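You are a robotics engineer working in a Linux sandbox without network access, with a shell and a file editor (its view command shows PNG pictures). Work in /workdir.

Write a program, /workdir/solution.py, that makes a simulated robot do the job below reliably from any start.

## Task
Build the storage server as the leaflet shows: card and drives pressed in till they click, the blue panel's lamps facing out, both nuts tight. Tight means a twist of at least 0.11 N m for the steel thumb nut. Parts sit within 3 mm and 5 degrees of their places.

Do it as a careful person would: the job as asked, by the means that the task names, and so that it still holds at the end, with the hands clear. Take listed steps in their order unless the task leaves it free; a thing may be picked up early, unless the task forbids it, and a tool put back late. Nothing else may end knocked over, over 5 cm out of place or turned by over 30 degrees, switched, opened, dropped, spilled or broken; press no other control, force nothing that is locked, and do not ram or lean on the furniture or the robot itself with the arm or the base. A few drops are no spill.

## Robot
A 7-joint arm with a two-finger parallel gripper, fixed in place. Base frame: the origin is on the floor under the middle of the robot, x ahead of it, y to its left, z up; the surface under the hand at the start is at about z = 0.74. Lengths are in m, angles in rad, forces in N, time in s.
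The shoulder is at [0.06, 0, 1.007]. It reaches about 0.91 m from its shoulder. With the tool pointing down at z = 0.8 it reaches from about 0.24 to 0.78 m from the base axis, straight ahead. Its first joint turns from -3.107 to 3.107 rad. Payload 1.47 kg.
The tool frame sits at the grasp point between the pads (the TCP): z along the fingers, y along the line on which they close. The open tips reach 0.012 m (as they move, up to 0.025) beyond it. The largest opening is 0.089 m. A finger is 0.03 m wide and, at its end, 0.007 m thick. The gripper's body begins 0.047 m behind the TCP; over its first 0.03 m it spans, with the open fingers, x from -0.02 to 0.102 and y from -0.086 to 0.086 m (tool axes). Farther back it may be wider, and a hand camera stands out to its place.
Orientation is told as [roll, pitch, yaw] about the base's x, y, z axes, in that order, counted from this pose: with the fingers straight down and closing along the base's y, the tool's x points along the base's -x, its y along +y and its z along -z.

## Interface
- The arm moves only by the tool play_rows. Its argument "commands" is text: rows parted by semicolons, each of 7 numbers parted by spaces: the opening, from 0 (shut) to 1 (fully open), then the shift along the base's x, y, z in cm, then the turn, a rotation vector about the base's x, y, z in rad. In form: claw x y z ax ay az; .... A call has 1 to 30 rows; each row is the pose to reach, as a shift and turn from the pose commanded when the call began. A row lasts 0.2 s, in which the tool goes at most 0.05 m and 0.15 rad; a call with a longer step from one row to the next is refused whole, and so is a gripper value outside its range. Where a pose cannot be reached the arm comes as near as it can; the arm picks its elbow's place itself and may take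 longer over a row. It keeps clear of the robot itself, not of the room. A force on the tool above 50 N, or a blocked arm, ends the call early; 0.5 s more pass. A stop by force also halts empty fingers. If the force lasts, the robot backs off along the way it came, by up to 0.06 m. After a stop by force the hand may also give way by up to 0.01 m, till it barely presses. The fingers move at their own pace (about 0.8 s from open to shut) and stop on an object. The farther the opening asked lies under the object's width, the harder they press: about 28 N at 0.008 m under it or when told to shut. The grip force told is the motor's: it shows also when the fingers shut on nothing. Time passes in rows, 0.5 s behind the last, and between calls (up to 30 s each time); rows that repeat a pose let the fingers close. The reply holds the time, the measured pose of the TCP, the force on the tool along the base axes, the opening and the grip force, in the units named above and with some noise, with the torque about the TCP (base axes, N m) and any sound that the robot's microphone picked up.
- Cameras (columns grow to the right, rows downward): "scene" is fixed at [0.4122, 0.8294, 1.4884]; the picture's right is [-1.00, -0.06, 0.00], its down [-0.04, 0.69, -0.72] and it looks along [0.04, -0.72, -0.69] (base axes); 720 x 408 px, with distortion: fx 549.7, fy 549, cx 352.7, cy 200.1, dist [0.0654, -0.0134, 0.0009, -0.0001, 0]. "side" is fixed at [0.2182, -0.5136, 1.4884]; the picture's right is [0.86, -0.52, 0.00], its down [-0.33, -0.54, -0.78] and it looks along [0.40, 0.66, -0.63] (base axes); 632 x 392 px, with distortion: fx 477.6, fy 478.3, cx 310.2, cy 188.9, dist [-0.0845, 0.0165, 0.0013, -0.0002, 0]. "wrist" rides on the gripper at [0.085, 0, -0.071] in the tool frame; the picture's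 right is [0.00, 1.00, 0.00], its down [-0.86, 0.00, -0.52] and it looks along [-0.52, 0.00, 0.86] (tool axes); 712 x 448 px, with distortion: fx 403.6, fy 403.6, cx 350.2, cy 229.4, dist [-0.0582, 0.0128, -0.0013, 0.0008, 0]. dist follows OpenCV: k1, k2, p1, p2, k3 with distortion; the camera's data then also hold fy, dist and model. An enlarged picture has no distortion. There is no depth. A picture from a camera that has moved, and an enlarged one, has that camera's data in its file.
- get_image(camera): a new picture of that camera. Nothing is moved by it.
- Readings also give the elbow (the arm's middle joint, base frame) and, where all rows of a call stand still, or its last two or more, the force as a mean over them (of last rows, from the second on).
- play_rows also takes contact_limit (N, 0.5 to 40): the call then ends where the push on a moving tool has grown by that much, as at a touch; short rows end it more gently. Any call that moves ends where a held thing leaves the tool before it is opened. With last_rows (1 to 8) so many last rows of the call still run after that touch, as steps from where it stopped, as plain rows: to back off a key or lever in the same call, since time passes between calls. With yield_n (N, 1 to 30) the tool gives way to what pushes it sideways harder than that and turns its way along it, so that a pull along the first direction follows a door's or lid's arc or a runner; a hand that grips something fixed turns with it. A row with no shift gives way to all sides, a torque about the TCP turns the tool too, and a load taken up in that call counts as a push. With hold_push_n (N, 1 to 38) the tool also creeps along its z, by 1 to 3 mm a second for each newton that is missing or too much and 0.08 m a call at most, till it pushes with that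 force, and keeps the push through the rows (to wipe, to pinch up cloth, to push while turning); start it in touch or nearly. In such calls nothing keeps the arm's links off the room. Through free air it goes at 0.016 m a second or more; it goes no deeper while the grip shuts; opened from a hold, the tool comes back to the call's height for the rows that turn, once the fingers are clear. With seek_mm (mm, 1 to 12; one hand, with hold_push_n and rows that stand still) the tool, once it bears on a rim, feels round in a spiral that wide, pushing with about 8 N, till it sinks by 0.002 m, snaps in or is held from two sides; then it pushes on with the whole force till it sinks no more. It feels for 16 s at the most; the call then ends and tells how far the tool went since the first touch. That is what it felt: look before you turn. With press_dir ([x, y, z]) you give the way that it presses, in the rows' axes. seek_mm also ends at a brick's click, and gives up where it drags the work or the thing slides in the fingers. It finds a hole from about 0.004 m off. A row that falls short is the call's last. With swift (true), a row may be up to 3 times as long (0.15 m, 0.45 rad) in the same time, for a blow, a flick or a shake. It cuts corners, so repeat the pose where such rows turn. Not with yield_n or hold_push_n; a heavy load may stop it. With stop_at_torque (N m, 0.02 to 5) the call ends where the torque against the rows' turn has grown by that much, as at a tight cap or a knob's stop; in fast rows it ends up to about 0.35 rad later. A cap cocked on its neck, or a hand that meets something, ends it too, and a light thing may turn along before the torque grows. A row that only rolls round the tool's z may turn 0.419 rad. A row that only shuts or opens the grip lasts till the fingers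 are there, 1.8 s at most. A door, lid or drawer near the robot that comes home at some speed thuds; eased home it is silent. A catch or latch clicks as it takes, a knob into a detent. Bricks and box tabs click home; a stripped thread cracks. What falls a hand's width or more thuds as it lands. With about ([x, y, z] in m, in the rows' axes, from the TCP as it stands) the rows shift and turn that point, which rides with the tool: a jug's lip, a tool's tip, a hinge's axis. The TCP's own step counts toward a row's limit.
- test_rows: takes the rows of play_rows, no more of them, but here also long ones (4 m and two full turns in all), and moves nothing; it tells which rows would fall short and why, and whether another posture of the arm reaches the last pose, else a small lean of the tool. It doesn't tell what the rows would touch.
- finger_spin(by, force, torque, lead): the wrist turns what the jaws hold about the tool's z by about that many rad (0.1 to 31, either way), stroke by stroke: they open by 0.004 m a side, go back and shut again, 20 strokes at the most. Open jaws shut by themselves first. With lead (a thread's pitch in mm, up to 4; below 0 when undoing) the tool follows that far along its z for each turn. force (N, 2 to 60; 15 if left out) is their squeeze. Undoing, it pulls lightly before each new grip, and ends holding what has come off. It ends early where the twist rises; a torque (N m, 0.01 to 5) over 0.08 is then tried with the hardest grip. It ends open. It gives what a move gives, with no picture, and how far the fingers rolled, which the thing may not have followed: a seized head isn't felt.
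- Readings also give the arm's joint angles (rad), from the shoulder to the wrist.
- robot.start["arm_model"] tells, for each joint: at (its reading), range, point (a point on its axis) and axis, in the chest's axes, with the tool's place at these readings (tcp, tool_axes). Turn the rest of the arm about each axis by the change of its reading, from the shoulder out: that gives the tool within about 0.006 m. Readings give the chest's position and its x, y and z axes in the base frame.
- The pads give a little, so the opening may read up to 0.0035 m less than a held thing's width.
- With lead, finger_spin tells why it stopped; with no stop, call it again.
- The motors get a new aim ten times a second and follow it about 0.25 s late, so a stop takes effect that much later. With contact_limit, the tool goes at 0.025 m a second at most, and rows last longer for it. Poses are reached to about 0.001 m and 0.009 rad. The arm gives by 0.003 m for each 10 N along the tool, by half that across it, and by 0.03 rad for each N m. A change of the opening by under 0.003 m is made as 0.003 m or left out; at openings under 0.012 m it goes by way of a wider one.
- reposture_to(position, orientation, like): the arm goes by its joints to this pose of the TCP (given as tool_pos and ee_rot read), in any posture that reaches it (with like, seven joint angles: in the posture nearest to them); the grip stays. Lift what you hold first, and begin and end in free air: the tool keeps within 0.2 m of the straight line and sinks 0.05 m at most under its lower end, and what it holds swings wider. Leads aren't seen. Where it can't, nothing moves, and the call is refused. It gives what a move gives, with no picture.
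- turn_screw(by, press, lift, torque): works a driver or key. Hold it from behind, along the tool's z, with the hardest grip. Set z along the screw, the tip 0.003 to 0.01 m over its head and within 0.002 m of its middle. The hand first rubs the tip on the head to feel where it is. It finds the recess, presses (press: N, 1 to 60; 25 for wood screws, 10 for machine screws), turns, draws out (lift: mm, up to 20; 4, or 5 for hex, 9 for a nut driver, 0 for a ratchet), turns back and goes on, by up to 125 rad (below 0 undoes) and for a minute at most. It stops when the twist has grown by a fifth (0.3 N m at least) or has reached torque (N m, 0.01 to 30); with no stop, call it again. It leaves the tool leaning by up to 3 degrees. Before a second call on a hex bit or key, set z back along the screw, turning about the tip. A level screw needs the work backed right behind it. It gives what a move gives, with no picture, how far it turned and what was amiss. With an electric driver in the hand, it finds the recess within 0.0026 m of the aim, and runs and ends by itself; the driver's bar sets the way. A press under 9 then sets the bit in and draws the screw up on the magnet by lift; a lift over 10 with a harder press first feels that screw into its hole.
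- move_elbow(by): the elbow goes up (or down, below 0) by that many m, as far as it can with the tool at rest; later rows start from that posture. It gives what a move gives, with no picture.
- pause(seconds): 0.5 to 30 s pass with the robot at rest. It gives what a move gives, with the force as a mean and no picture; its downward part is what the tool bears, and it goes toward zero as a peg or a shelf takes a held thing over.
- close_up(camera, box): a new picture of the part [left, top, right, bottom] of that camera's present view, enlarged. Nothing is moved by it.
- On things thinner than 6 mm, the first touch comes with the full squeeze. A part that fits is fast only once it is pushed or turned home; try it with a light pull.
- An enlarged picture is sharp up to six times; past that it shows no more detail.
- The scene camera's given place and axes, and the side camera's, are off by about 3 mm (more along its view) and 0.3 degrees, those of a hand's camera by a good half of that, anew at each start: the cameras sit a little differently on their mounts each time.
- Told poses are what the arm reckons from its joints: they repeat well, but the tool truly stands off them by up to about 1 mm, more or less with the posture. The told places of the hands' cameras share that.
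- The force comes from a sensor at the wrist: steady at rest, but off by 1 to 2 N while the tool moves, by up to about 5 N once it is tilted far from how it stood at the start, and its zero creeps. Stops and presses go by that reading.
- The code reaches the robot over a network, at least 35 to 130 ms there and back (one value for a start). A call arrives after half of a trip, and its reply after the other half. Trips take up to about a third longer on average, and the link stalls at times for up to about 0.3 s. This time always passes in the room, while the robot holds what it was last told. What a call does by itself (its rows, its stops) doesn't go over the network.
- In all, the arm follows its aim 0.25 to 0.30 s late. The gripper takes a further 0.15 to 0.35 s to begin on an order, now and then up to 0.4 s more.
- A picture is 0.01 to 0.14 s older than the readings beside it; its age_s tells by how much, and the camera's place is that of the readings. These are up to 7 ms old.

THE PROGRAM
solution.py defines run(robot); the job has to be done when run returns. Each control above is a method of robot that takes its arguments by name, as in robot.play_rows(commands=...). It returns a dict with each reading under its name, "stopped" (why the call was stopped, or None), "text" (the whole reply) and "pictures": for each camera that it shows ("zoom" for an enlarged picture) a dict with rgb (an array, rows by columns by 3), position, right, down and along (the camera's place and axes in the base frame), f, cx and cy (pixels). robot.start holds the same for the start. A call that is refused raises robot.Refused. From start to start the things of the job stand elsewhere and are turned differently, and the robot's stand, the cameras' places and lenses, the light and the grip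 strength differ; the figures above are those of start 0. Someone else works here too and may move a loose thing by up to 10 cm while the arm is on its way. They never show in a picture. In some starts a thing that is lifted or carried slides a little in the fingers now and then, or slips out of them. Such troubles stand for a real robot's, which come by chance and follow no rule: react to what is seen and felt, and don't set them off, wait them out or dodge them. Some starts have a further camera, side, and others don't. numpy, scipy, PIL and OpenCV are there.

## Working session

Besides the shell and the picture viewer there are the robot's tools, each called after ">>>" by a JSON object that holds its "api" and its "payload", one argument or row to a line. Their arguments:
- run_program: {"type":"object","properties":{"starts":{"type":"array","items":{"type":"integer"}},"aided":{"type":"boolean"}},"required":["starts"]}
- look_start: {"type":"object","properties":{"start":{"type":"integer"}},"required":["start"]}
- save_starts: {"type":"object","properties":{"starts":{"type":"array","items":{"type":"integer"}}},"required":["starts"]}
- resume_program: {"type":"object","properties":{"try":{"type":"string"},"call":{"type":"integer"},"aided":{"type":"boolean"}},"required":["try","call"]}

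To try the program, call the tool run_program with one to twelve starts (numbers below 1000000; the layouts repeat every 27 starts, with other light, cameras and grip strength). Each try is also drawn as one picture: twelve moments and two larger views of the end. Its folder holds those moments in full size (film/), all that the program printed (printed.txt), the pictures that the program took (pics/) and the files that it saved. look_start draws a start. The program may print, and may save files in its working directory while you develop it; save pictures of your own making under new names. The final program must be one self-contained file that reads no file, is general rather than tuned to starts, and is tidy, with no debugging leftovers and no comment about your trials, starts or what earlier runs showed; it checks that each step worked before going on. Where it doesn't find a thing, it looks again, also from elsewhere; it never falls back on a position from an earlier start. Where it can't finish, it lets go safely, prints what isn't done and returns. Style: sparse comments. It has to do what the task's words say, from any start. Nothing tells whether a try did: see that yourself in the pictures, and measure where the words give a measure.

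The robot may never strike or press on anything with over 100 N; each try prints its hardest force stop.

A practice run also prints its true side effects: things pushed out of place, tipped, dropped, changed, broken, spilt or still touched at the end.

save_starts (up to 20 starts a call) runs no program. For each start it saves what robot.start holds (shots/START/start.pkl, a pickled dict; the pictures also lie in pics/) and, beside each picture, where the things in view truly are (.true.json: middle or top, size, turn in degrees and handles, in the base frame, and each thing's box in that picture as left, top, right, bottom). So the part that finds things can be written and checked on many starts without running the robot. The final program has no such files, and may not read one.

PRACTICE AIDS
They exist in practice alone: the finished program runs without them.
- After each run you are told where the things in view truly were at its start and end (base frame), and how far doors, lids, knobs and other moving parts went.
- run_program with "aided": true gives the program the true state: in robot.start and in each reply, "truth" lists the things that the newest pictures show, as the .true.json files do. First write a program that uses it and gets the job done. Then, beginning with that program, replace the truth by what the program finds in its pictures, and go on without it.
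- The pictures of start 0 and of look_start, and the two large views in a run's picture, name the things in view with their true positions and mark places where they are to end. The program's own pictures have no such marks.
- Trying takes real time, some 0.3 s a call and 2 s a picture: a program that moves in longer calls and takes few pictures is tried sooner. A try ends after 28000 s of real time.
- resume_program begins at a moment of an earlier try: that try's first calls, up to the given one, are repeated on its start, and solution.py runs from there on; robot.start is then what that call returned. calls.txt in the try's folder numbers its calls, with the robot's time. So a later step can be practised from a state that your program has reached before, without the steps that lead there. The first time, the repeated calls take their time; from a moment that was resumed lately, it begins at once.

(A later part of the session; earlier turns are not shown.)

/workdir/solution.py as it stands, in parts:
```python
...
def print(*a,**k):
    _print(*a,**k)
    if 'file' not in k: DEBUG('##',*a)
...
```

>>> {"api": "run_program", "payload": {
  "starts": [166,167,168,170,171,175,178,180,181,184,185,186]
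}}

```text
start 166: the program ran to its end; ended at 1234 s after 454 calls; force stops 0; side effects: none; picture: runs/029_start166/film.png
truly, at the start (base frame, m): server frame middle [0.652, 0.127, 0.807], turned -1.0 degrees; server fan middle [0.71, 0.384, 0.788], turned -94.0 degrees; dust screen middle [0.703, 0.29, 0.796], turned -94.0 degrees; drive comb middle [0.39, 0.207, 0.748], turned 115.0 degrees; front panel middle [0.662, -0.113, 0.803], turned -90.0 degrees; vented panel middle [0.699, -0.112, 0.803], turned -90.0 degrees; side panel middle [0.736, -0.112, 0.803], turned -90.0 degrees; side panel middle [0.773, -0.112, 0.803], turned -90.0 degrees; server lid middle [0.549, -0.069, 0.754], turned 9.0 degrees; hard drive middle [0.611, 0.41, 0.798], turned -94.0 degrees; hard drive middle [0.608, 0.366, 0.798], turned -94.0 degrees; hard drive middle [0.605, 0.323, 0.798], turned -94.0 degrees; hard drive middle [0.601, 0.279, 0.798], turned -94.0 degrees; controller card middle [0.513, 0.351, 0.777], turned -94.0 degrees; steel thumb nut middle [0.513, 0.119, 0.747], turned 101.0 degrees; steel thumb nut middle [0.468, 0.117, 0.747], turned -27.0 degrees
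truly, at the end (base frame, m): server frame middle [0.652, 0.127, 0.807], turned -1.0 degrees; server fan middle [0.652, 0.174, 0.792], turned -1.0 degrees; dust screen middle [0.652, 0.193, 0.8], turned -1.0 degrees; drive comb middle [0.652, 0.122, 0.854], turned 179.0 degrees; front panel middle [0.651, 0.049, 0.807], turned -1.0 degrees; vented panel middle [0.652, 0.205, 0.807], turned -1.0 degrees; side panel middle [0.712, 0.127, 0.807], turned 89.0 degrees; side panel middle [0.592, 0.128, 0.807], turned -91.0 degrees; server lid middle [0.652, 0.128, 0.878], turned -1.0 degrees; hard drive middle [0.688, 0.121, 0.806], turned -1.0 degrees; hard drive middle [0.664, 0.121, 0.806], turned -1.0 degrees; hard drive middle [0.64, 0.121, 0.806], turned -1.0 degrees; hard drive middle [0.616, 0.122, 0.806], turned -1.0 degrees; controller card middle [0.651, 0.064, 0.784], turned -1.0 degrees; steel thumb nut middle [0.713, 0.205, 0.874], turned -55.0 degrees; steel thumb nut middle [0.591, 0.05, 0.874], turned -87.0 degrees
the server is built
END 15 1234.3

start 167: the program ran to its end; ended at 518 s after 253 calls; force stops 0; side effects: none; picture: runs/029_start167/film.png
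truly, at the start (base frame, m): server frame middle [0.665, 0.024, 0.807], turned -100.0 degrees; server fan middle [0.737, 0.305, 0.788], turned -90.0 degrees; dust screen middle [0.737, 0.211, 0.796], turned -90.0 degrees; drive comb middle [0.474, 0.007, 0.748], turned 33.0 degrees; front panel middle [0.659, -0.167, 0.803], turned -92.0 degrees; vented panel middle [0.696, -0.168, 0.803], turned -92.0 degrees; side panel middle [0.733, -0.169, 0.803], turned -92.0 degrees; side panel middle [0.77, -0.17, 0.803], turned -92.0 degrees; server lid middle [0.479, -0.175, 0.754], turned 57.0 degrees; hard drive middle [0.637, 0.324, 0.798], turned -90.0 degrees; hard drive middle [0.637, 0.28, 0.798], turned -90.0 degrees; hard drive middle [0.637, 0.236, 0.798], turned -90.0 degrees; hard drive middle [0.638, 0.192, 0.798], turned -90.0 degrees; controller card middle [0.543, 0.257, 0.777], turned -90.0 degrees; steel thumb nut middle [0.487, 0.116, 0.747], turned -96.0 degrees; steel thumb nut middle [0.384, 0.053, 0.747], turned -17.0 degrees
truly, at the end (base frame, m): server frame middle [0.649, 0.028, 0.807], turned -100.0 degrees; server fan middle [0.695, 0.02, 0.792], turned -100.0 degrees; dust screen middle [0.714, 0.017, 0.8], turned -100.0 degrees; drive comb middle [0.479, 0.002, 0.748], turned 41.0 degrees; front panel middle [0.659, -0.167, 0.803], turned -92.0 degrees; vented panel middle [0.696, -0.168, 0.803], turned -92.0 degrees; side panel middle [0.733, -0.169, 0.803], turned -92.0 degrees; side panel middle [0.77, -0.17, 0.803], turned -92.0 degrees; server lid middle [0.479, -0.175, 0.754], turned 57.0 degrees; hard drive middle [0.637, -0.006, 0.806], turned -100.0 degrees; hard drive middle [0.641, 0.017, 0.806], turned -100.0 degrees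; hard drive middle [0.645, 0.041, 0.806], turned -100.0 degrees; hard drive middle [0.649, 0.064, 0.806], turned -100.0 degrees; controller card middle [0.587, 0.039, 0.784], turned -100.0 degrees; steel thumb nut middle [0.487, 0.116, 0.747], turned -96.0 degrees; steel thumb nut middle [0.384, 0.053, 0.747], turned -17.0 degrees
stopped: the comb slipped out of the fingers - not done: comb, front panel, vented panel, side panel, side panel, lid, nut, nut
END 7 518.3

start 168: the program ran to its end; ended at 1166 s after 424 calls; force stops 0; side effects: none; picture: runs/029_start168/film.png
truly, at the start (base frame, m): server frame middle [0.551, 0.048, 0.807], turned 6.0 degrees; server fan middle [0.71, 0.311, 0.788], turned -94.0 degrees; dust screen middle [0.704, 0.217, 0.796], turned -94.0 degrees; drive comb middle [0.343, 0.107, 0.748], turned 33.0 degrees; front panel middle [0.662, -0.165, 0.803], turned -90.0 degrees; vented panel middle [0.699, -0.165, 0.803], turned -90.0 degrees; side panel middle [0.736, -0.165, 0.803], turned -90.0 degrees; side panel middle [0.773, -0.165, 0.803], turned -90.0 degrees; server lid middle [0.526, -0.174, 0.754], turned 0.0 degrees; hard drive middle [0.611, 0.336, 0.798], turned -94.0 degrees; hard drive middle [0.608, 0.292, 0.798], turned -94.0 degrees; hard drive middle [0.606, 0.248, 0.798], turned -94.0 degrees; hard drive middle [0.603, 0.204, 0.798], turned -94.0 degrees; controller card middle [0.513, 0.276, 0.777], turned -94.0 degrees; steel thumb nut middle [0.415, 0.0, 0.747], turned -131.0 degrees; steel thumb nut middle [0.418, -0.141, 0.747], turned 0.0 degrees
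truly, at the end (base frame, m): server frame middle [0.551, 0.048, 0.807], turned 6.0 degrees; server fan middle [0.546, 0.095, 0.792], turned 6.0 degrees; dust screen middle [0.544, 0.114, 0.8], turned 6.0 degrees; drive comb middle [0.551, 0.042, 0.854], turned 6.0 degrees; front panel middle [0.559, -0.03, 0.807], turned 6.0 degrees; vented panel middle [0.544, 0.126, 0.807], turned 6.0 degrees; side panel middle [0.611, 0.055, 0.807], turned 96.0 degrees; side panel middle [0.492, 0.042, 0.807], turned -84.0 degrees; server lid middle [0.552, 0.048, 0.878], turned -174.0 degrees; hard drive middle [0.588, 0.046, 0.806], turned 6.0 degrees; hard drive middle [0.564, 0.044, 0.806], turned 6.0 degrees; hard drive middle [0.54, 0.041, 0.806], turned 6.0 degrees; hard drive middle [0.516, 0.039, 0.806], turned 6.0 degrees; controller card middle [0.558, -0.015, 0.784], turned 6.0 degrees; steel thumb nut middle [0.499, -0.035, 0.874], turned -122.0 degrees; steel thumb nut middle [0.603, 0.132, 0.874], turned 100.0 degrees
the server is built
END 15 1165.7

start 170: the program ran to its end; ended at 1173 s after 437 calls; force stops 0; side effects: none; picture: runs/029_start170/film.png
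truly, at the start (base frame, m): server frame middle [0.651, 0.166, 0.807], turned -87.0 degrees; server fan middle [0.675, 0.401, 0.788], turned -94.0 degrees; dust screen middle [0.669, 0.307, 0.796], turned -94.0 degrees; drive comb middle [0.438, 0.225, 0.748], turned -175.0 degrees; front panel middle [0.639, -0.117, 0.803], turned -97.0 degrees; vented panel middle [0.676, -0.122, 0.803], turned -97.0 degrees; side panel middle [0.712, -0.127, 0.803], turned -97.0 degrees; side panel middle [0.749, -0.132, 0.803], turned -97.0 degrees; server lid middle [0.349, 0.066, 0.754], turned -143.0 degrees; hard drive middle [0.577, 0.426, 0.798], turned -94.0 degrees; hard drive middle [0.574, 0.382, 0.798], turned -94.0 degrees; hard drive middle [0.571, 0.338, 0.798], turned -94.0 degrees; hard drive middle [0.568, 0.295, 0.798], turned -94.0 degrees; controller card middle [0.479, 0.367, 0.777], turned -94.0 degrees; steel thumb nut middle [0.56, -0.025, 0.747], turned -89.0 degrees; steel thumb nut middle [0.42, 0.277, 0.747], turned -29.0 degrees
truly, at the end (base frame, m): server frame middle [0.627, 0.168, 0.807], turned -87.0 degrees; server fan middle [0.674, 0.169, 0.792], turned -87.0 degrees; dust screen middle [0.693, 0.171, 0.8], turned -87.0 degrees; drive comb middle [0.622, 0.168, 0.854], turned -87.0 degrees; front panel middle [0.549, 0.164, 0.807], turned -87.0 degrees; vented panel middle [0.705, 0.171, 0.807], turned -87.0 degrees; side panel middle [0.63, 0.107, 0.807], turned -177.0 degrees; side panel middle [0.625, 0.228, 0.807], turned -177.0 degrees; server lid middle [0.627, 0.168, 0.878], turned -88.0 degrees; hard drive middle [0.622, 0.131, 0.806], turned -88.0 degrees; hard drive middle [0.621, 0.155, 0.806], turned -88.0 degrees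; hard drive middle [0.62, 0.179, 0.806], turned -87.0 degrees; hard drive middle [0.619, 0.203, 0.806], turned -88.0 degrees; controller card middle [0.564, 0.165, 0.784], turned -88.0 degrees; steel thumb nut middle [0.707, 0.111, 0.874], turned 13.0 degrees; steel thumb nut middle [0.546, 0.224, 0.874], turned 149.0 degrees
the server is built
END 15 1172.9

start 171: the program ran to its end; ended at 1142 s after 416 calls; force stops 0; side effects: none; picture: runs/029_start171/film.png
truly, at the start (base frame, m): server frame middle [0.669, 0.049, 0.807], turned -98.0 degrees; server fan middle [0.686, 0.315, 0.788], turned -94.0 degrees; dust screen middle [0.68, 0.221, 0.796], turned -94.0 degrees; drive comb middle [0.43, 0.1, 0.748], turned -85.0 degrees; front panel middle [0.662, -0.165, 0.803], turned -90.0 degrees; vented panel middle [0.699, -0.165, 0.803], turned -90.0 degrees; side panel middle [0.736, -0.165, 0.803], turned -90.0 degrees; side panel middle [0.773, -0.165, 0.803], turned -90.0 degrees; server lid middle [0.458, -0.142, 0.754], turned 85.0 degrees; hard drive middle [0.588, 0.34, 0.798], turned -94.0 degrees; hard drive middle [0.585, 0.296, 0.798], turned -94.0 degrees; hard drive middle [0.582, 0.252, 0.798], turned -94.0 degrees; hard drive middle [0.579, 0.209, 0.798], turned -94.0 degrees; controller card middle [0.49, 0.281, 0.777], turned -94.0 degrees; steel thumb nut middle [0.583, -0.135, 0.747], turned 43.0 degrees; steel thumb nut middle [0.409, 0.265, 0.747], turned 148.0 degrees
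truly, at the end (base frame, m): server frame middle [0.648, 0.051, 0.807], turned -98.0 degrees; server fan middle [0.694, 0.044, 0.792], turned -99.0 degrees; dust screen middle [0.713, 0.041, 0.8], turned -98.0 degrees; drive comb middle [0.641, 0.051, 0.854], turned 81.0 degrees; front panel middle [0.57, 0.063, 0.807], turned -98.0 degrees; vented panel middle [0.725, 0.04, 0.807], turned -98.0 degrees; side panel middle [0.64, -0.009, 0.807], turned 172.0 degrees; side panel middle [0.656, 0.11, 0.807], turned 172.0 degrees; server lid middle [0.648, 0.05, 0.878], turned 82.0 degrees; hard drive middle [0.637, 0.016, 0.806], turned -98.0 degrees; hard drive middle [0.64, 0.04, 0.806], turned -98.0 degrees; hard drive middle [0.644, 0.063, 0.806], turned -98.0 degrees; hard drive middle [0.647, 0.087, 0.806], turned -99.0 degrees; controller card middle [0.585, 0.06, 0.784], turned -99.0 degrees; steel thumb nut middle [0.716, -0.02, 0.874], turned 14.0 degrees; steel thumb nut middle [0.579, 0.121, 0.874], turned -176.0 degrees
the server is built
END 15 1141.7

start 175: the program ran to its end; ended at 273 s after 128 calls; force stops 0; side effects: none; picture: runs/029_start175/film.png
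truly, at the start (base frame, m): server frame middle [0.665, 0.135, 0.807], turned 59.0 degrees; server fan middle [0.718, 0.403, 0.788], turned -88.0 degrees; dust screen middle [0.722, 0.309, 0.796], turned -88.0 degrees; drive comb middle [0.426, 0.183, 0.748], turned -168.0 degrees; front panel middle [0.65, -0.069, 0.803], turned -91.0 degrees; vented panel middle [0.687, -0.07, 0.803], turned -91.0 degrees; side panel middle [0.724, -0.07, 0.803], turned -91.0 degrees; side panel middle [0.761, -0.07, 0.803], turned -91.0 degrees; server lid middle [0.538, -0.075, 0.754], turned 2.0 degrees; hard drive middle [0.618, 0.418, 0.798], turned -88.0 degrees; hard drive middle [0.619, 0.375, 0.798], turned -88.0 degrees; hard drive middle [0.621, 0.331, 0.798], turned -88.0 degrees; hard drive middle [0.622, 0.287, 0.798], turned -88.0 degrees; controller card middle [0.526, 0.349, 0.777], turned -88.0 degrees; steel thumb nut middle [0.408, 0.252, 0.747], turned 99.0 degrees; steel thumb nut middle [0.419, 0.073, 0.747], turned -123.0 degrees
truly, at the end (base frame, m): server frame middle [0.657, 0.137, 0.807], turned 59.0 degrees; server fan middle [0.616, 0.161, 0.792], turned 59.0 degrees; dust screen middle [0.599, 0.171, 0.8], turned 59.0 degrees; drive comb middle [0.426, 0.183, 0.748], turned -168.0 degrees; front panel middle [0.65, -0.069, 0.803], turned -91.0 degrees; vented panel middle [0.687, -0.07, 0.803], turned -91.0 degrees; side panel middle [0.724, -0.07, 0.803], turned -91.0 degrees; side panel middle [0.761, -0.07, 0.803], turned -91.0 degrees; server lid middle [0.538, -0.075, 0.754], turned 2.0 degrees; hard drive middle [0.575, 0.414, 0.798], turned -89.0 degrees; hard drive middle [0.576, 0.37, 0.798], turned -89.0 degrees; hard drive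 middle [0.577, 0.326, 0.798], turned -89.0 degrees; hard drive middle [0.578, 0.282, 0.798], turned -89.0 degrees; controller card middle [0.465, 0.327, 0.752], turned -74.0 degrees; steel thumb nut middle [0.408, 0.252, 0.747], turned 99.0 degrees; steel thumb nut middle [0.419, 0.073, 0.747], turned -123.0 degrees
stopped: the card slipped out of the fingers - not done: card, drive, drive, drive, drive, comb, front panel, vented panel, side panel, side panel, lid, nut, nut
END 2 272.5

start 178: the program ran to its end; ended at 1246 s after 465 calls; force stops 0; side effects: none; picture: runs/029_start178/film.png
truly, at the start (base frame, m): server frame middle [0.598, 0.134, 0.807], turned 1.0 degrees; server fan middle [0.697, 0.408, 0.788], turned -82.0 degrees; dust screen middle [0.71, 0.315, 0.796], turned -82.0 degrees; drive comb middle [0.342, 0.161, 0.748], turned 142.0 degrees; front panel middle [0.654, -0.099, 0.803], turned -91.0 degrees; vented panel middle [0.691, -0.1, 0.803], turned -91.0 degrees; side panel middle [0.728, -0.101, 0.803], turned -91.0 degrees; side panel middle [0.765, -0.102, 0.803], turned -91.0 degrees; server lid middle [0.45, -0.073, 0.754], turned -172.0 degrees; hard drive middle [0.595, 0.413, 0.798], turned -82.0 degrees; hard drive middle [0.601, 0.37, 0.798], turned -82.0 degrees; hard drive middle [0.607, 0.326, 0.798], turned -82.0 degrees; hard drive middle [0.613, 0.282, 0.798], turned -82.0 degrees; controller card middle [0.512, 0.335, 0.777], turned -82.0 degrees; steel thumb nut middle [0.438, 0.253, 0.747], turned 48.0 degrees; steel thumb nut middle [0.447, 0.307, 0.747], turned -61.0 degrees
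truly, at the end (base frame, m): server frame middle [0.598, 0.134, 0.807], turned 1.0 degrees; server fan middle [0.597, 0.181, 0.792], turned 1.0 degrees; dust screen middle [0.596, 0.2, 0.8], turned 1.0 degrees; drive comb middle [0.598, 0.128, 0.854], turned -179.0 degrees; front panel middle [0.599, 0.056, 0.807], turned 1.0 degrees; vented panel middle [0.597, 0.212, 0.807], turned 1.0 degrees; side panel middle [0.658, 0.135, 0.807], turned 91.0 degrees; side panel middle [0.538, 0.132, 0.807], turned -89.0 degrees; server lid middle [0.598, 0.134, 0.878], turned 1.0 degrees; hard drive middle [0.634, 0.129, 0.806], turned 1.0 degrees; hard drive middle [0.61, 0.128, 0.806], turned 1.0 degrees; hard drive middle [0.586, 0.128, 0.806], turned 1.0 degrees; hard drive middle [0.562, 0.127, 0.806], turned 1.0 degrees; controller card middle [0.599, 0.071, 0.784], turned 1.0 degrees; steel thumb nut middle [0.539, 0.055, 0.874], turned 101.0 degrees; steel thumb nut middle [0.656, 0.213, 0.874], turned -76.0 degrees
the server is built
END 15 1246.5

start 180: the program ran to its end; ended at 1022 s after 432 calls; force stops 0; side effects: none; picture: runs/029_start180/film.png
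truly, at the start (base frame, m): server frame middle [0.619, 0.157, 0.807], turned -83.0 degrees; server fan middle [0.719, 0.396, 0.788], turned -91.0 degrees; dust screen middle [0.717, 0.302, 0.796], turned -91.0 degrees; drive comb middle [0.446, 0.141, 0.748], turned 33.0 degrees; front panel middle [0.662, -0.065, 0.803], turned -90.0 degrees; vented panel middle [0.699, -0.065, 0.803], turned -90.0 degrees; side panel middle [0.736, -0.065, 0.803], turned -90.0 degrees; side panel middle [0.773, -0.065, 0.803], turned -90.0 degrees; server lid middle [0.477, -0.051, 0.754], turned 130.0 degrees; hard drive middle [0.62, 0.417, 0.798], turned -91.0 degrees; hard drive middle [0.619, 0.373, 0.798], turned -91.0 degrees; hard drive middle [0.618, 0.329, 0.798], turned -91.0 degrees; hard drive middle [0.617, 0.285, 0.798], turned -91.0 degrees; controller card middle [0.525, 0.352, 0.777], turned -91.0 degrees; steel thumb nut middle [0.458, 0.31, 0.747], turned 87.0 degrees; steel thumb nut middle [0.43, 0.219, 0.747], turned -163.0 degrees
truly, at the end (base frame, m): server frame middle [0.619, 0.157, 0.807], turned -83.0 degrees; server fan middle [0.665, 0.163, 0.792], turned -83.0 degrees; dust screen middle [0.684, 0.165, 0.8], turned -83.0 degrees; drive comb middle [0.613, 0.156, 0.854], turned -83.0 degrees; front panel middle [0.541, 0.149, 0.807], turned -83.0 degrees; vented panel middle [0.696, 0.167, 0.807], turned -83.0 degrees; side panel middle [0.626, 0.097, 0.807], turned -173.0 degrees; side panel middle [0.611, 0.217, 0.807], turned -173.0 degrees; server lid middle [0.619, 0.157, 0.878], turned 97.0 degrees; hard drive middle [0.617, 0.121, 0.806], turned -83.0 degrees; hard drive middle [0.614, 0.145, 0.806], turned -83.0 degrees; hard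 drive middle [0.611, 0.168, 0.806], turned -83.0 degrees; hard drive middle [0.609, 0.192, 0.806], turned -83.0 degrees; controller card middle [0.556, 0.15, 0.784], turned -83.0 degrees; steel thumb nut middle [0.483, 0.588, 0.748], turned 4.0 degrees; steel thumb nut middle [0.534, 0.208, 0.874], turned -88.0 degrees
looking for the nut
stopped: the nut slipped out of the fingers - not done: nut
END 14 1021.9

start 181: the program ran to its end; ended at 532 s after 266 calls; force stops 0; side effects: none; picture: runs/029_start181/film.png
truly, at the start (base frame, m): server frame middle [0.602, 0.19, 0.807], turned -100.0 degrees; server fan middle [0.682, 0.479, 0.788], turned -87.0 degrees; dust screen middle [0.687, 0.385, 0.796], turned -87.0 degrees; drive comb middle [0.388, 0.2, 0.748], turned -140.0 degrees; front panel middle [0.654, -0.024, 0.803], turned -88.0 degrees; vented panel middle [0.691, -0.023, 0.803], turned -88.0 degrees; side panel middle [0.728, -0.021, 0.803], turned -88.0 degrees; side panel middle [0.765, -0.02, 0.803], turned -88.0 degrees; server lid middle [0.43, -0.043, 0.754], turned 89.0 degrees; hard drive middle [0.581, 0.492, 0.798], turned -87.0 degrees; hard drive middle [0.583, 0.448, 0.798], turned -87.0 degrees; hard drive middle [0.586, 0.404, 0.798], turned -87.0 degrees; hard drive middle [0.588, 0.36, 0.798], turned -87.0 degrees; controller card middle [0.491, 0.421, 0.777], turned -87.0 degrees; steel thumb nut middle [0.434, 0.378, 0.747], turned 28.0 degrees; steel thumb nut middle [0.555, 0.002, 0.747], turned -159.0 degrees
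truly, at the end (base frame, m): server frame middle [0.602, 0.19, 0.807], turned -100.0 degrees; server fan middle [0.649, 0.182, 0.792], turned -101.0 degrees; dust screen middle [0.667, 0.179, 0.8], turned -100.0 degrees; drive comb middle [0.384, 0.196, 0.748], turned -140.0 degrees; front panel middle [0.654, -0.024, 0.803], turned -88.0 degrees; vented panel middle [0.691, -0.023, 0.803], turned -88.0 degrees; side panel middle [0.728, -0.021, 0.803], turned -88.0 degrees; side panel middle [0.765, -0.02, 0.803], turned -88.0 degrees; server lid middle [0.43, -0.043, 0.754], turned 89.0 degrees; hard drive middle [0.59, 0.156, 0.806], turned -101.0 degrees; hard drive middle [0.594, 0.18, 0.806], turned -100.0 degrees; hard drive middle [0.599, 0.203, 0.806], turned -100.0 degrees; hard drive middle [0.603, 0.227, 0.806], turned -100.0 degrees; controller card middle [0.541, 0.202, 0.784], turned -101.0 degrees; steel thumb nut middle [0.373, 0.382, 0.747], turned 8.0 degrees; steel thumb nut middle [0.555, 0.002, 0.747], turned -159.0 degrees
stopped: the comb slipped out of the fingers - not done: comb, front panel, vented panel, side panel, side panel, lid, nut, nut
END 7 531.9

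start 184: the program ran to its end; ended at 1294 s after 462 calls; force stops 0; side effects: none; picture: runs/029_start184/film.png
truly, at the start (base frame, m): server frame middle [0.217, -0.586, 0.807], turned 1.0 degrees; server fan middle [0.461, -0.653, 0.788], turned -176.0 degrees; dust screen middle [0.368, -0.66, 0.796], turned -176.0 degrees; drive comb middle [0.107, -0.541, 0.748], turned -92.0 degrees; front panel middle [-0.015, -0.612, 0.803], turned 180.0 degrees; vented panel middle [-0.015, -0.649, 0.803], turned 180.0 degrees; side panel middle [-0.015, -0.686, 0.803], turned -180.0 degrees; side panel middle [-0.015, -0.723, 0.803], turned 180.0 degrees; server lid middle [-0.027, -0.474, 0.754], turned 84.0 degrees; hard drive middle [0.473, -0.552, 0.798], turned -176.0 degrees; hard drive middle [0.429, -0.556, 0.798], turned -176.0 degrees; hard drive middle [0.385, -0.559, 0.798], turned -176.0 degrees; hard drive middle [0.341, -0.562, 0.798], turned -176.0 degrees; controller card middle [0.4, -0.464, 0.777], turned -176.0 degrees; steel thumb nut middle [0.198, -0.459, 0.747], turned 133.0 degrees; steel thumb nut middle [0.218, -0.349, 0.747], turned 15.0 degrees
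truly, at the end (base frame, m): server frame middle [0.219, -0.572, 0.807], turned 0.0 degrees; server fan middle [0.219, -0.525, 0.792], turned 0.0 degrees; dust screen middle [0.218, -0.506, 0.8], turned 0.0 degrees; drive comb middle [0.218, -0.577, 0.854], turned -180.0 degrees; front panel middle [0.219, -0.65, 0.807], turned 0.0 degrees; vented panel middle [0.218, -0.494, 0.807], turned 0.0 degrees; side panel middle [0.279, -0.572, 0.807], turned 90.0 degrees; side panel middle [0.159, -0.573, 0.807], turned 90.0 degrees; server lid middle [0.219, -0.571, 0.878], turned 0.0 degrees; hard drive middle [0.255, -0.578, 0.806], turned 0.0 degrees; hard drive middle [0.231, -0.578, 0.806], turned 0.0 degrees; hard drive middle [0.207, -0.578, 0.806], turned 0.0 degrees; hard drive middle [0.183, -0.578, 0.806], turned 0.0 degrees; controller card middle [0.219, -0.635, 0.784], turned 0.0 degrees; steel thumb nut middle [0.278, -0.494, 0.874], turned -169.0 degrees; steel thumb nut middle [0.159, -0.651, 0.874], turned 65.0 degrees
the server is built
END 15 1294.0

start 185: the program ran to its end; ended at 1259 s after 453 calls; force stops 0; side effects: none; picture: runs/029_start185/film.png
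truly, at the start (base frame, m): server frame middle [0.688, 0.137, 0.807], turned -3.0 degrees; server fan middle [0.696, 0.406, 0.788], turned -88.0 degrees; dust screen middle [0.699, 0.312, 0.796], turned -88.0 degrees; drive comb middle [0.533, 0.21, 0.748], turned 16.0 degrees; front panel middle [0.623, -0.096, 0.803], turned -89.0 degrees; vented panel middle [0.66, -0.095, 0.803], turned -89.0 degrees; side panel middle [0.697, -0.094, 0.803], turned -89.0 degrees; side panel middle [0.734, -0.093, 0.803], turned -89.0 degrees; server lid middle [0.377, -0.035, 0.754], turned -86.0 degrees; hard drive middle [0.595, 0.421, 0.798], turned -88.0 degrees; hard drive middle [0.596, 0.377, 0.798], turned -88.0 degrees; hard drive middle [0.598, 0.333, 0.798], turned -88.0 degrees; hard drive middle [0.6, 0.289, 0.798], turned -88.0 degrees; controller card middle [0.504, 0.352, 0.777], turned -88.0 degrees; steel thumb nut middle [0.473, 0.098, 0.747], turned 31.0 degrees; steel thumb nut middle [0.564, 0.063, 0.747], turned 106.0 degrees
truly, at the end (base frame, m): server frame middle [0.656, 0.126, 0.807], turned -3.0 degrees; server fan middle [0.658, 0.174, 0.792], turned -3.0 degrees; dust screen middle [0.659, 0.192, 0.8], turned -3.0 degrees; drive comb middle [0.656, 0.121, 0.854], turned -3.0 degrees; front panel middle [0.651, 0.049, 0.807], turned -3.0 degrees; vented panel middle [0.66, 0.204, 0.807], turned -3.0 degrees; side panel middle [0.715, 0.123, 0.807], turned -93.0 degrees; side panel middle [0.596, 0.13, 0.807], turned 87.0 degrees; server lid middle [0.656, 0.126, 0.878], turned -3.0 degrees; hard drive middle [0.691, 0.118, 0.806], turned -3.0 degrees; hard drive middle [0.667, 0.12, 0.806], turned -3.0 degrees; hard drive middle [0.643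, 0.121, 0.806], turned -3.0 degrees; hard drive middle [0.619, 0.123, 0.806], turned -3.0 degrees; controller card middle [0.652, 0.063, 0.784], turned -3.0 degrees; steel thumb nut middle [0.591, 0.052, 0.874], turned 98.0 degrees; steel thumb nut middle [0.72, 0.201, 0.874], turned -117.0 degrees
the server is built
END 15 1259.0

start 186: the program ran to its end; ended at 1368 s after 510 calls; force stops 0; side effects: none; picture: runs/029_start186/film.png
truly, at the start (base frame, m): server frame middle [0.709, 0.093, 0.807], turned -2.0 degrees; server fan middle [0.752, 0.35, 0.788], turned -89.0 degrees; dust screen middle [0.753, 0.256, 0.796], turned -89.0 degrees; drive comb middle [0.562, 0.132, 0.748], turned 1.0 degrees; front panel middle [0.681, -0.118, 0.803], turned -97.0 degrees; vented panel middle [0.717, -0.122, 0.803], turned -97.0 degrees; side panel middle [0.754, -0.127, 0.803], turned -97.0 degrees; side panel middle [0.791, -0.131, 0.803], turned -97.0 degrees; server lid middle [0.5, -0.078, 0.754], turned 70.0 degrees; hard drive middle [0.652, 0.368, 0.798], turned -89.0 degrees; hard drive middle [0.652, 0.324, 0.798], turned -89.0 degrees; hard drive middle [0.653, 0.28, 0.798], turned -89.0 degrees; hard drive middle [0.654, 0.236, 0.798], turned -89.0 degrees; controller card middle [0.559, 0.3, 0.777], turned -89.0 degrees; steel thumb nut middle [0.471, 0.089, 0.747], turned -40.0 degrees; steel thumb nut middle [0.559, 0.057, 0.747], turned 151.0 degrees
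truly, at the end (base frame, m): server frame middle [0.662, 0.089, 0.807], turned -2.0 degrees; server fan middle [0.663, 0.136, 0.792], turned -2.0 degrees; dust screen middle [0.664, 0.155, 0.8], turned -2.0 degrees; drive comb middle [0.661, 0.084, 0.854], turned 178.0 degrees; front panel middle [0.659, 0.012, 0.807], turned -2.0 degrees; vented panel middle [0.665, 0.168, 0.807], turned -2.0 degrees; side panel middle [0.722, 0.088, 0.807], turned 88.0 degrees; side panel middle [0.602, 0.092, 0.807], turned 88.0 degrees; server lid middle [0.662, 0.09, 0.878], turned -2.0 degrees; hard drive middle [0.698, 0.082, 0.806], turned -2.0 degrees; hard drive middle [0.674, 0.083, 0.806], turned -2.0 degrees; hard drive middle [0.65, 0.084, 0.806], turned -2.0 degrees; hard drive middle [0.626, 0.085, 0.806], turned -2.0 degrees; controller card middle [0.659, 0.027, 0.784], turned -2.0 degrees; steel thumb nut middle [0.599, 0.014, 0.874], turned 20.0 degrees; steel thumb nut middle [0.725, 0.165, 0.874], turned 180.0 degrees
the server is built
END 15 1368.2
```

```bash
cd /workdir/runs; for s in 167 181 175 180; do echo "=== $s"; tail -8 029_start$s/debug.txt | cut -c1-220; tail -8 029_start$s/calls.txt | cut -c1-160; done; grep -l "left the tool" */debug.txt | while read f; do echo $f $(grep -B30 "left the tool" $f | grep -E '^==' | tail -1); done; grep -c sticks 029_*/debug.txt; grep -h -A3 "sticks" 029_*/debug.txt | head
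```

```text
=== 167
   press [-6.7  0.2 15.8] [ -0.8   0.1 -12. ] [ 0.7 -0.1 -1.2] True
  proud 0.6 True
== comb 497.5
  sight comb 0.5 [ 0.6  0.5 -0. ] [-0.  0.  2.]
 grip comb 22.0 28.0 [ 0.  -0.  -0.2] [ 3.  1. -4.] [-0.3  0.1  0.3] slack 306 [-0.01 -0.58]
   !! 516.2 ['heard: thud', 'stopped in row 10: the held thing left the tool; the commanded pose is now the measured one'] [497.   9. 946.] w 0.0
## stopped: the comb slipped out of the fingers - not done: comb, front panel, vented panel, side panel, side panel, lid, nut, nut
## END 7 518.3
246 506.9 s get_image
247 507.9 s play_rows
248 509.3 s play_rows
249 510.4 s play_rows
250 512.3 s play_rows
251 513.6 s play_rows
252 516.2 s play_rows
253 518.3 s play_rows
=== 181
   press [-5.  -0.4 16.1] [ -0.5   0.  -12. ] [ 0.5  0.8 -1.3] True
  proud 0.6 True
== comb 512.2
  sight comb 0.5 [ 0.6  0.8 -0. ] [ 0.  0. -9.]
 grip comb 22.0 27.8 [-0.5  0.5 -0.1] [1. 3. 0.] [-0.8 -0.9  0.5] slack 335 [ 0.2  -0.11]
   !! 529.2 ['stopped in row 5: the held thing left the tool; the commanded pose is now the measured one'] [389. 200. 897.] w 0.0
## stopped: the comb slipped out of the fingers - not done: comb, front panel, vented panel, side panel, side panel, lid, nut, nut
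## END 7 531.9
259 521.5 s get_image
260 522.4 s play_rows
261 523.6 s play_rows
262 524.7 s play_rows
263 526.5 s play_rows
264 527.8 s play_rows
265 529.2 s play_rows
266 531.9 s play_rows
=== 175
  sight drive rack 0.42 [-0.3  0.3 -0. ] [-0.  1. -2.]
 grip drive 9.1 28.0 [ 0.1  0.5 -0.5] [0. 0. 1.] [0.  0.2 0.1] slack 154 [0.26 0.61]
slid drive rack [33.  4.  0.] [33.   4.4  0.1] [-3.3 -0.6  0.7]
  sight drive rack 0.36 [-1.8 -0.6  0.4] [ 0.  1. 15.]
 grip card 1.8 24.2 [-0.  -0.1 -0.3] [-2.  2.  2.] [ 0.8 -0.2  0.2] slack 168 [0.09 2.27]
   !! 268.1 ['heard: thud', 'stopped in row 11: the held thing left the tool; the commanded pose is now the measured one'] [518. 312. 986.] w 0.0
## stopped: the card slipped out of the fingers - not done: card, drive, drive, drive, drive, comb, front panel, vented panel, side panel, side panel, lid, nut, nut
## END 2 272.5
121 259.0 s get_image
122 260.4 s play_rows
123 261.6 s play_rows
124 262.5 s play_rows
125 264.3 s play_rows
126 265.5 s play_rows
127 268.1 s play_rows
128 272.5 s play_rows
=== 180
  spin 3.1 ['fingers rolled: 3.84', 'strokes: 4', 'stopped: the twist at the wrist rose to the torque asked for']
  proud 0.2
== nut 998.5
  sight nut 0.53 [ 0.5  0.3 -0. ] [-0. -0. -0.]
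 grip nut 16.7 27.8 [-0.1  0.3  0.2] [0. 0. 1.] [-0.4  0.4  0.3] slack 259 [0.25 1.91]
   !! 1017.5 ['heard: thud', 'stopped in row 7: the held thing left the tool; the commanded pose is now the measured one'] [397. 315. 942.] w 0.0
## stopped: the nut slipped out of the fingers - not done: nut
## END 14 1021.9
425 1009.6 s get_image
426 1010.5 s play_rows
427 1011.7 s play_rows
428 1012.7 s play_rows
429 1014.5 s play_rows
430 1015.7 s play_rows
431 1017.5 s play_rows
432 1021.9 s play_rows
018_start110/debug.txt == drive 298.0
024_start120/debug.txt == screen 261.0
024_start122/debug.txt == nut 851.3
027_start149/debug.txt == comb 481.3
027_start156/debug.txt == lid 784.3
028_start18/debug.txt
028_start6/debug.txt
029_start167/debug.txt == comb 497.5
029_start175/debug.txt == card 231.2
029_start180/debug.txt == nut 998.5
029_start181/debug.txt == comb 512.2
029_start166/debug.txt:0
029_start167/debug.txt:0
029_start168/debug.txt:0
029_start170/debug.txt:0
029_start171/debug.txt:0
029_start175/debug.txt:0
029_start178/debug.txt:0
029_start180/debug.txt:0
029_start181/debug.txt:0
029_start184/debug.txt:0
029_start185/debug.txt:0
029_start186/debug.txt:0
```

```bash
cd /workdir/runs; for s in 18 6; do grep -B3 -A2 "left the tool" 028_start$s/debug.txt | cut -c1-200; echo; done; for r in 018_start110 024_start120 024_start122 027_start149 027_start156; do grep -B2 "left the tool" $r/debug.txt | cut -c1-200; done; ls 029_start180 029_start180/film
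```

```text
  sight nut 0.58 [ 0.7 -0.8  0. ] [0. 0. 0.]
 grip nut 16.8 28.4 [ 0.5 -0.4 -0.2] [-2.  2. -0.] [ 0.4 -0.5  0.6] slack 216 [0.37 1.38]
park nut [395. 314.]
   !! 105.2 ['stopped in row 4: the held thing left the tool; the commanded pose is now the measured one'] [458. 310. 875.] w 0.0
  sight nut 0.65 [ 0.  -0.4  0. ] [-0.  0.  0.]
shift drive rack [(112, array([-72.,  -8.,   0.]), 0)]

  sight lid 0.59 [-9.4 -1.4  0. ] [ 0. -0. 77.]
  sight lid 0.58 [ 0.   0.1 -0. ] [ 0.  0. -1.]
 grip lid 13.6 27.8 [ 0.3 -0.2 -0.4] [ 2.  2. -1.] [-0.9 -0.1  2.4] slack 231 [-0.17  1.04]
   !! 431.7 ['stopped in row 3: the held thing left the tool; the commanded pose is now the measured one'] [ 518. -174.  794.] w 0.0
## the server is built
## END 0 448.6

  sight drive rack 0.45 [-0.3  0.  -0.2] [ 1. -1.  2.]
 grip drive 9.6 23.1 [ 0.2  0.3 -1. ] [ 2. -2.  2.] [ 0.  -0.7 -0.2] slack 106 [0.26 0.83]
   !! 313.6 ['heard: thud', 'stopped in row 12: the held thing left the tool; the commanded pose is now the measured one'] [ 590.  248. 1018.] w 0.0
  sight drive rack 0.46 [-0.2 -0.1  0.4] [1. 1. 1.]
 grip screen 2.9 24.7 [ 0.3 -0.4  0.5] [-2.  0. -1.] [-0.6  0.6 -0.5] slack 41 [ 0.22 -1.2 ]
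   !! 279.8 ['stopped in row 3: the held thing left the tool; the commanded pose is now the measured one'] [707. 184. 938.] w 0.0
  sight nut 0.46 [-0.5 -1.2 -0. ] [-0.  0.  0.]
 grip nut 16.8 27.7 [-0.7 -0.2  0.1] [ 2. -2. -2.] [0.9 0.  0.6] slack 226 [-0.23  1.72]
   !! 911.2 ['heard: thud', 'stopped in row 11: the held thing left the tool; the commanded pose is now the measured one'] [553.  45. 942.] w 0.0
  sight comb 0.54 [ 3.8 -0.2 -0. ] [ 0.  0. -4.]
 grip comb 22.0 28.2 [0.1 0.1 0.5] [-0.  2.  4.] [ 0.3  0.3 -1. ] slack 320 [ 0.1  -1.05]
   !! 500.7 ['heard: thud', 'stopped in row 9: the held thing left the tool; the commanded pose is now the measured one'] [396. 236. 942.] w 0.0
  sight lid 0.57 [ 0.5  0.1 -0. ] [ 0.  0. -6.]
 grip lid 13.6 21.8 [ 0.1  0.  -0.2] [ 0.  0. -0.] [-0.4  0.4 -0.2] slack 242 [-0.22  1.11]
   !! 802.3 ['stopped in row 4: the held thing left the tool; the commanded pose is now the measured one'] [ 521. -125.  893.] w 0.0
029_start180:
calls.txt
debug.txt
film
film.png
pics
printed.txt
solution.py
state00.pkl
state01.pkl
state02.pkl
state03.pkl
state04.pkl
state05.pkl
state06.pkl
state07.pkl
state08.pkl
state09.pkl
state10.pkl
state11.pkl
state12.pkl
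state13.pkl
state14.pkl

029_start180/film:
00_0s.png
01_52s.png
02_107s.png
03_137s.png
04_173s.png
05_246s.png
06_306s.png
07_428s.png
08_529s.png
09_654s.png
10_957s.png
11_1022s.png
```

View /workdir/runs/029_start175/film.png

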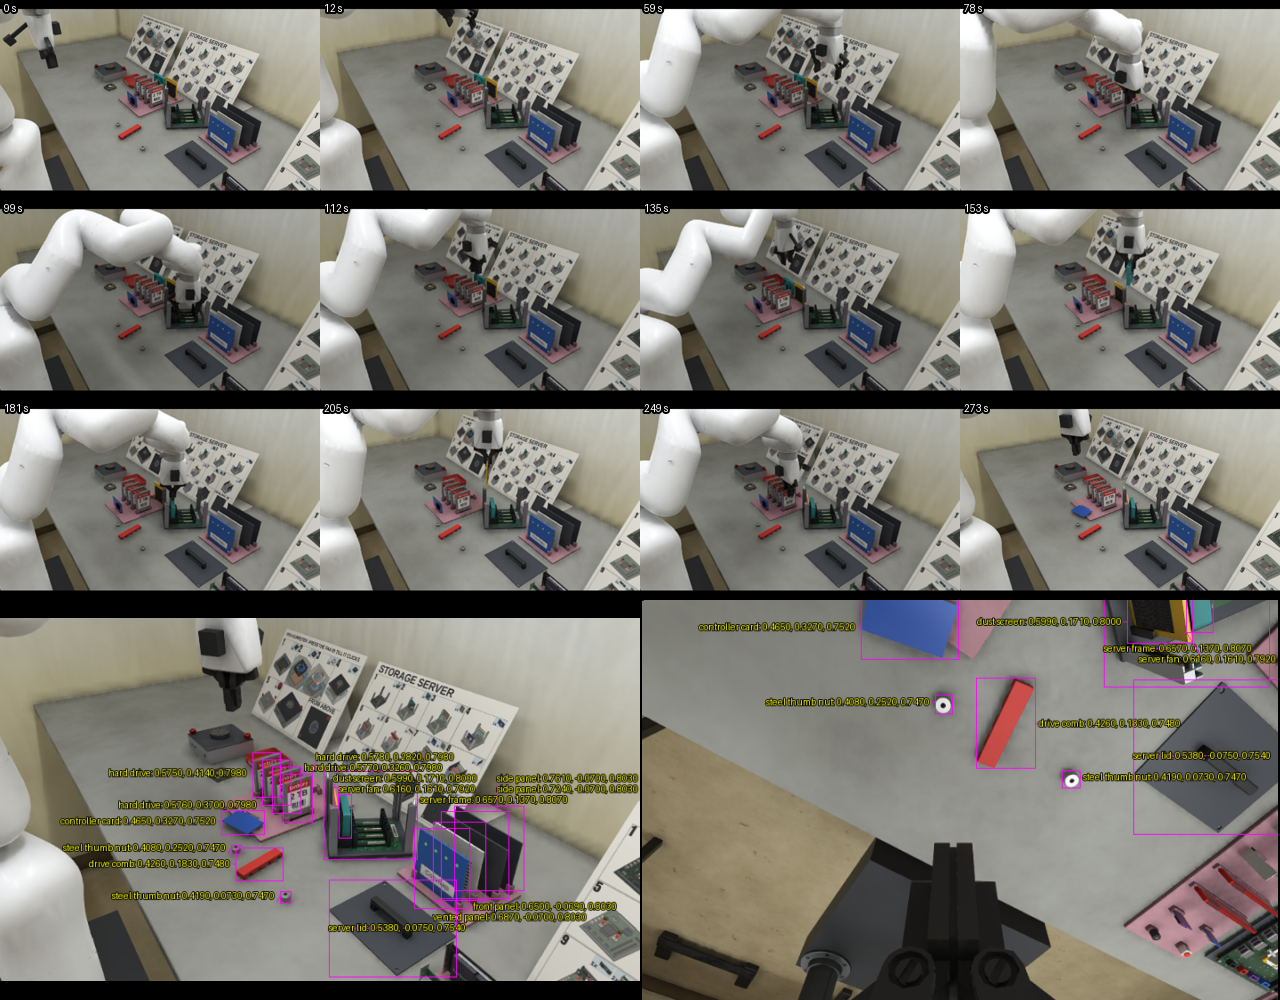

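```bash
cd /workdir/runs; python3 - <<'E'
import glob,re
for f in sorted(glob.glob('0[12]*/debug.txt')):
    out=[];n=0;cur=None
    for l in open(f):
        if l.startswith('=='): cur=l.split()[1]
        m=re.match(r'\s+lowered (.*) ([\d.]+) release ([\d.]+)',l)
        if m:
            n+=1; d=float(m[2])-float(m[3])
            if d>2.2: out.append('%s %.1f'%(m[1],d))
        if 'left the tool' in l: out.append('DROP %s'%cur)
    if n: print(f[:-10],n,out)
E
grep -n "GRIPS = " -A2 018_start110/solution.py 024_start120/solution.py 027_start149/solution.py | cut -c1-200
```

```text
029_start166 14 ['nut 4.8', 'nut 4.9']
029_start167 6 ['DROP comb']
029_start168 14 ['nut 4.7', 'nut 5.1']
029_start170 14 ['nut 4.5', 'nut 4.7']
029_start171 14 ['drive 7.6', 'nut 4.4', 'nut 4.6']
029_start175 2 ['DROP card']
029_start178 14 ['drive 8.5', 'lid 4.3', 'nut 4.8', 'nut 4.2']
029_start180 13 ['nut 4.6', 'DROP nut']
029_start181 6 ['drive 9.4', 'DROP comb']
029_start184 14 ['nut 4.5', 'nut 4.8']
029_start185 14 ['nut 4.8', 'nut 4.4']
029_start186 14 ['nut 5.0', 'nut 4.5']
018_start110/solution.py:707:GRIPS = {'fan': (15, 25), 'screen': (3, 21), 'card': (1.6, 12), 'drive': (9.5, 18), 'comb': (22, 11),
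018_start110/solution.py-708-         'front panel': (3, 25), 'vented panel': (3, 21), 'side panel': (3, 25), 'lid': (13.6, 20), 'nut': (18, 12)}
018_start110/solution.py-709-EITHER_WAY = ('comb', 'side panel', 'lid')
--
024_start120/solution.py:714:GRIPS = {'fan': (15, 32), 'screen': (3, 24), 'card': (1.6, 12), 'drive': (9.5, 32), 'comb': (22, 12),
024_start120/solution.py-715-         'front panel': (3, 32), 'vented panel': (3, 24), 'side panel': (3, 32), 'lid': (13.6, 21), 'nut': (18, 12)}
024_start120/solution.py-716-EITHER_WAY = ('comb', 'side panel', 'lid')
--
027_start149/solution.py:718:GRIPS = {'fan': (15, 32), 'screen': (3, 24), 'card': (1.6, 12), 'drive': (9.5, 32), 'comb': (22, 12),
027_start149/solution.py-719-         'front panel': (3, 32), 'vented panel': (3, 24), 'side panel': (3, 26), 'lid': (13.6, 21), 'nut': (18, 12)}
027_start149/solution.py-720-EITHER_WAY = ('comb', 'side panel', 'lid')
```

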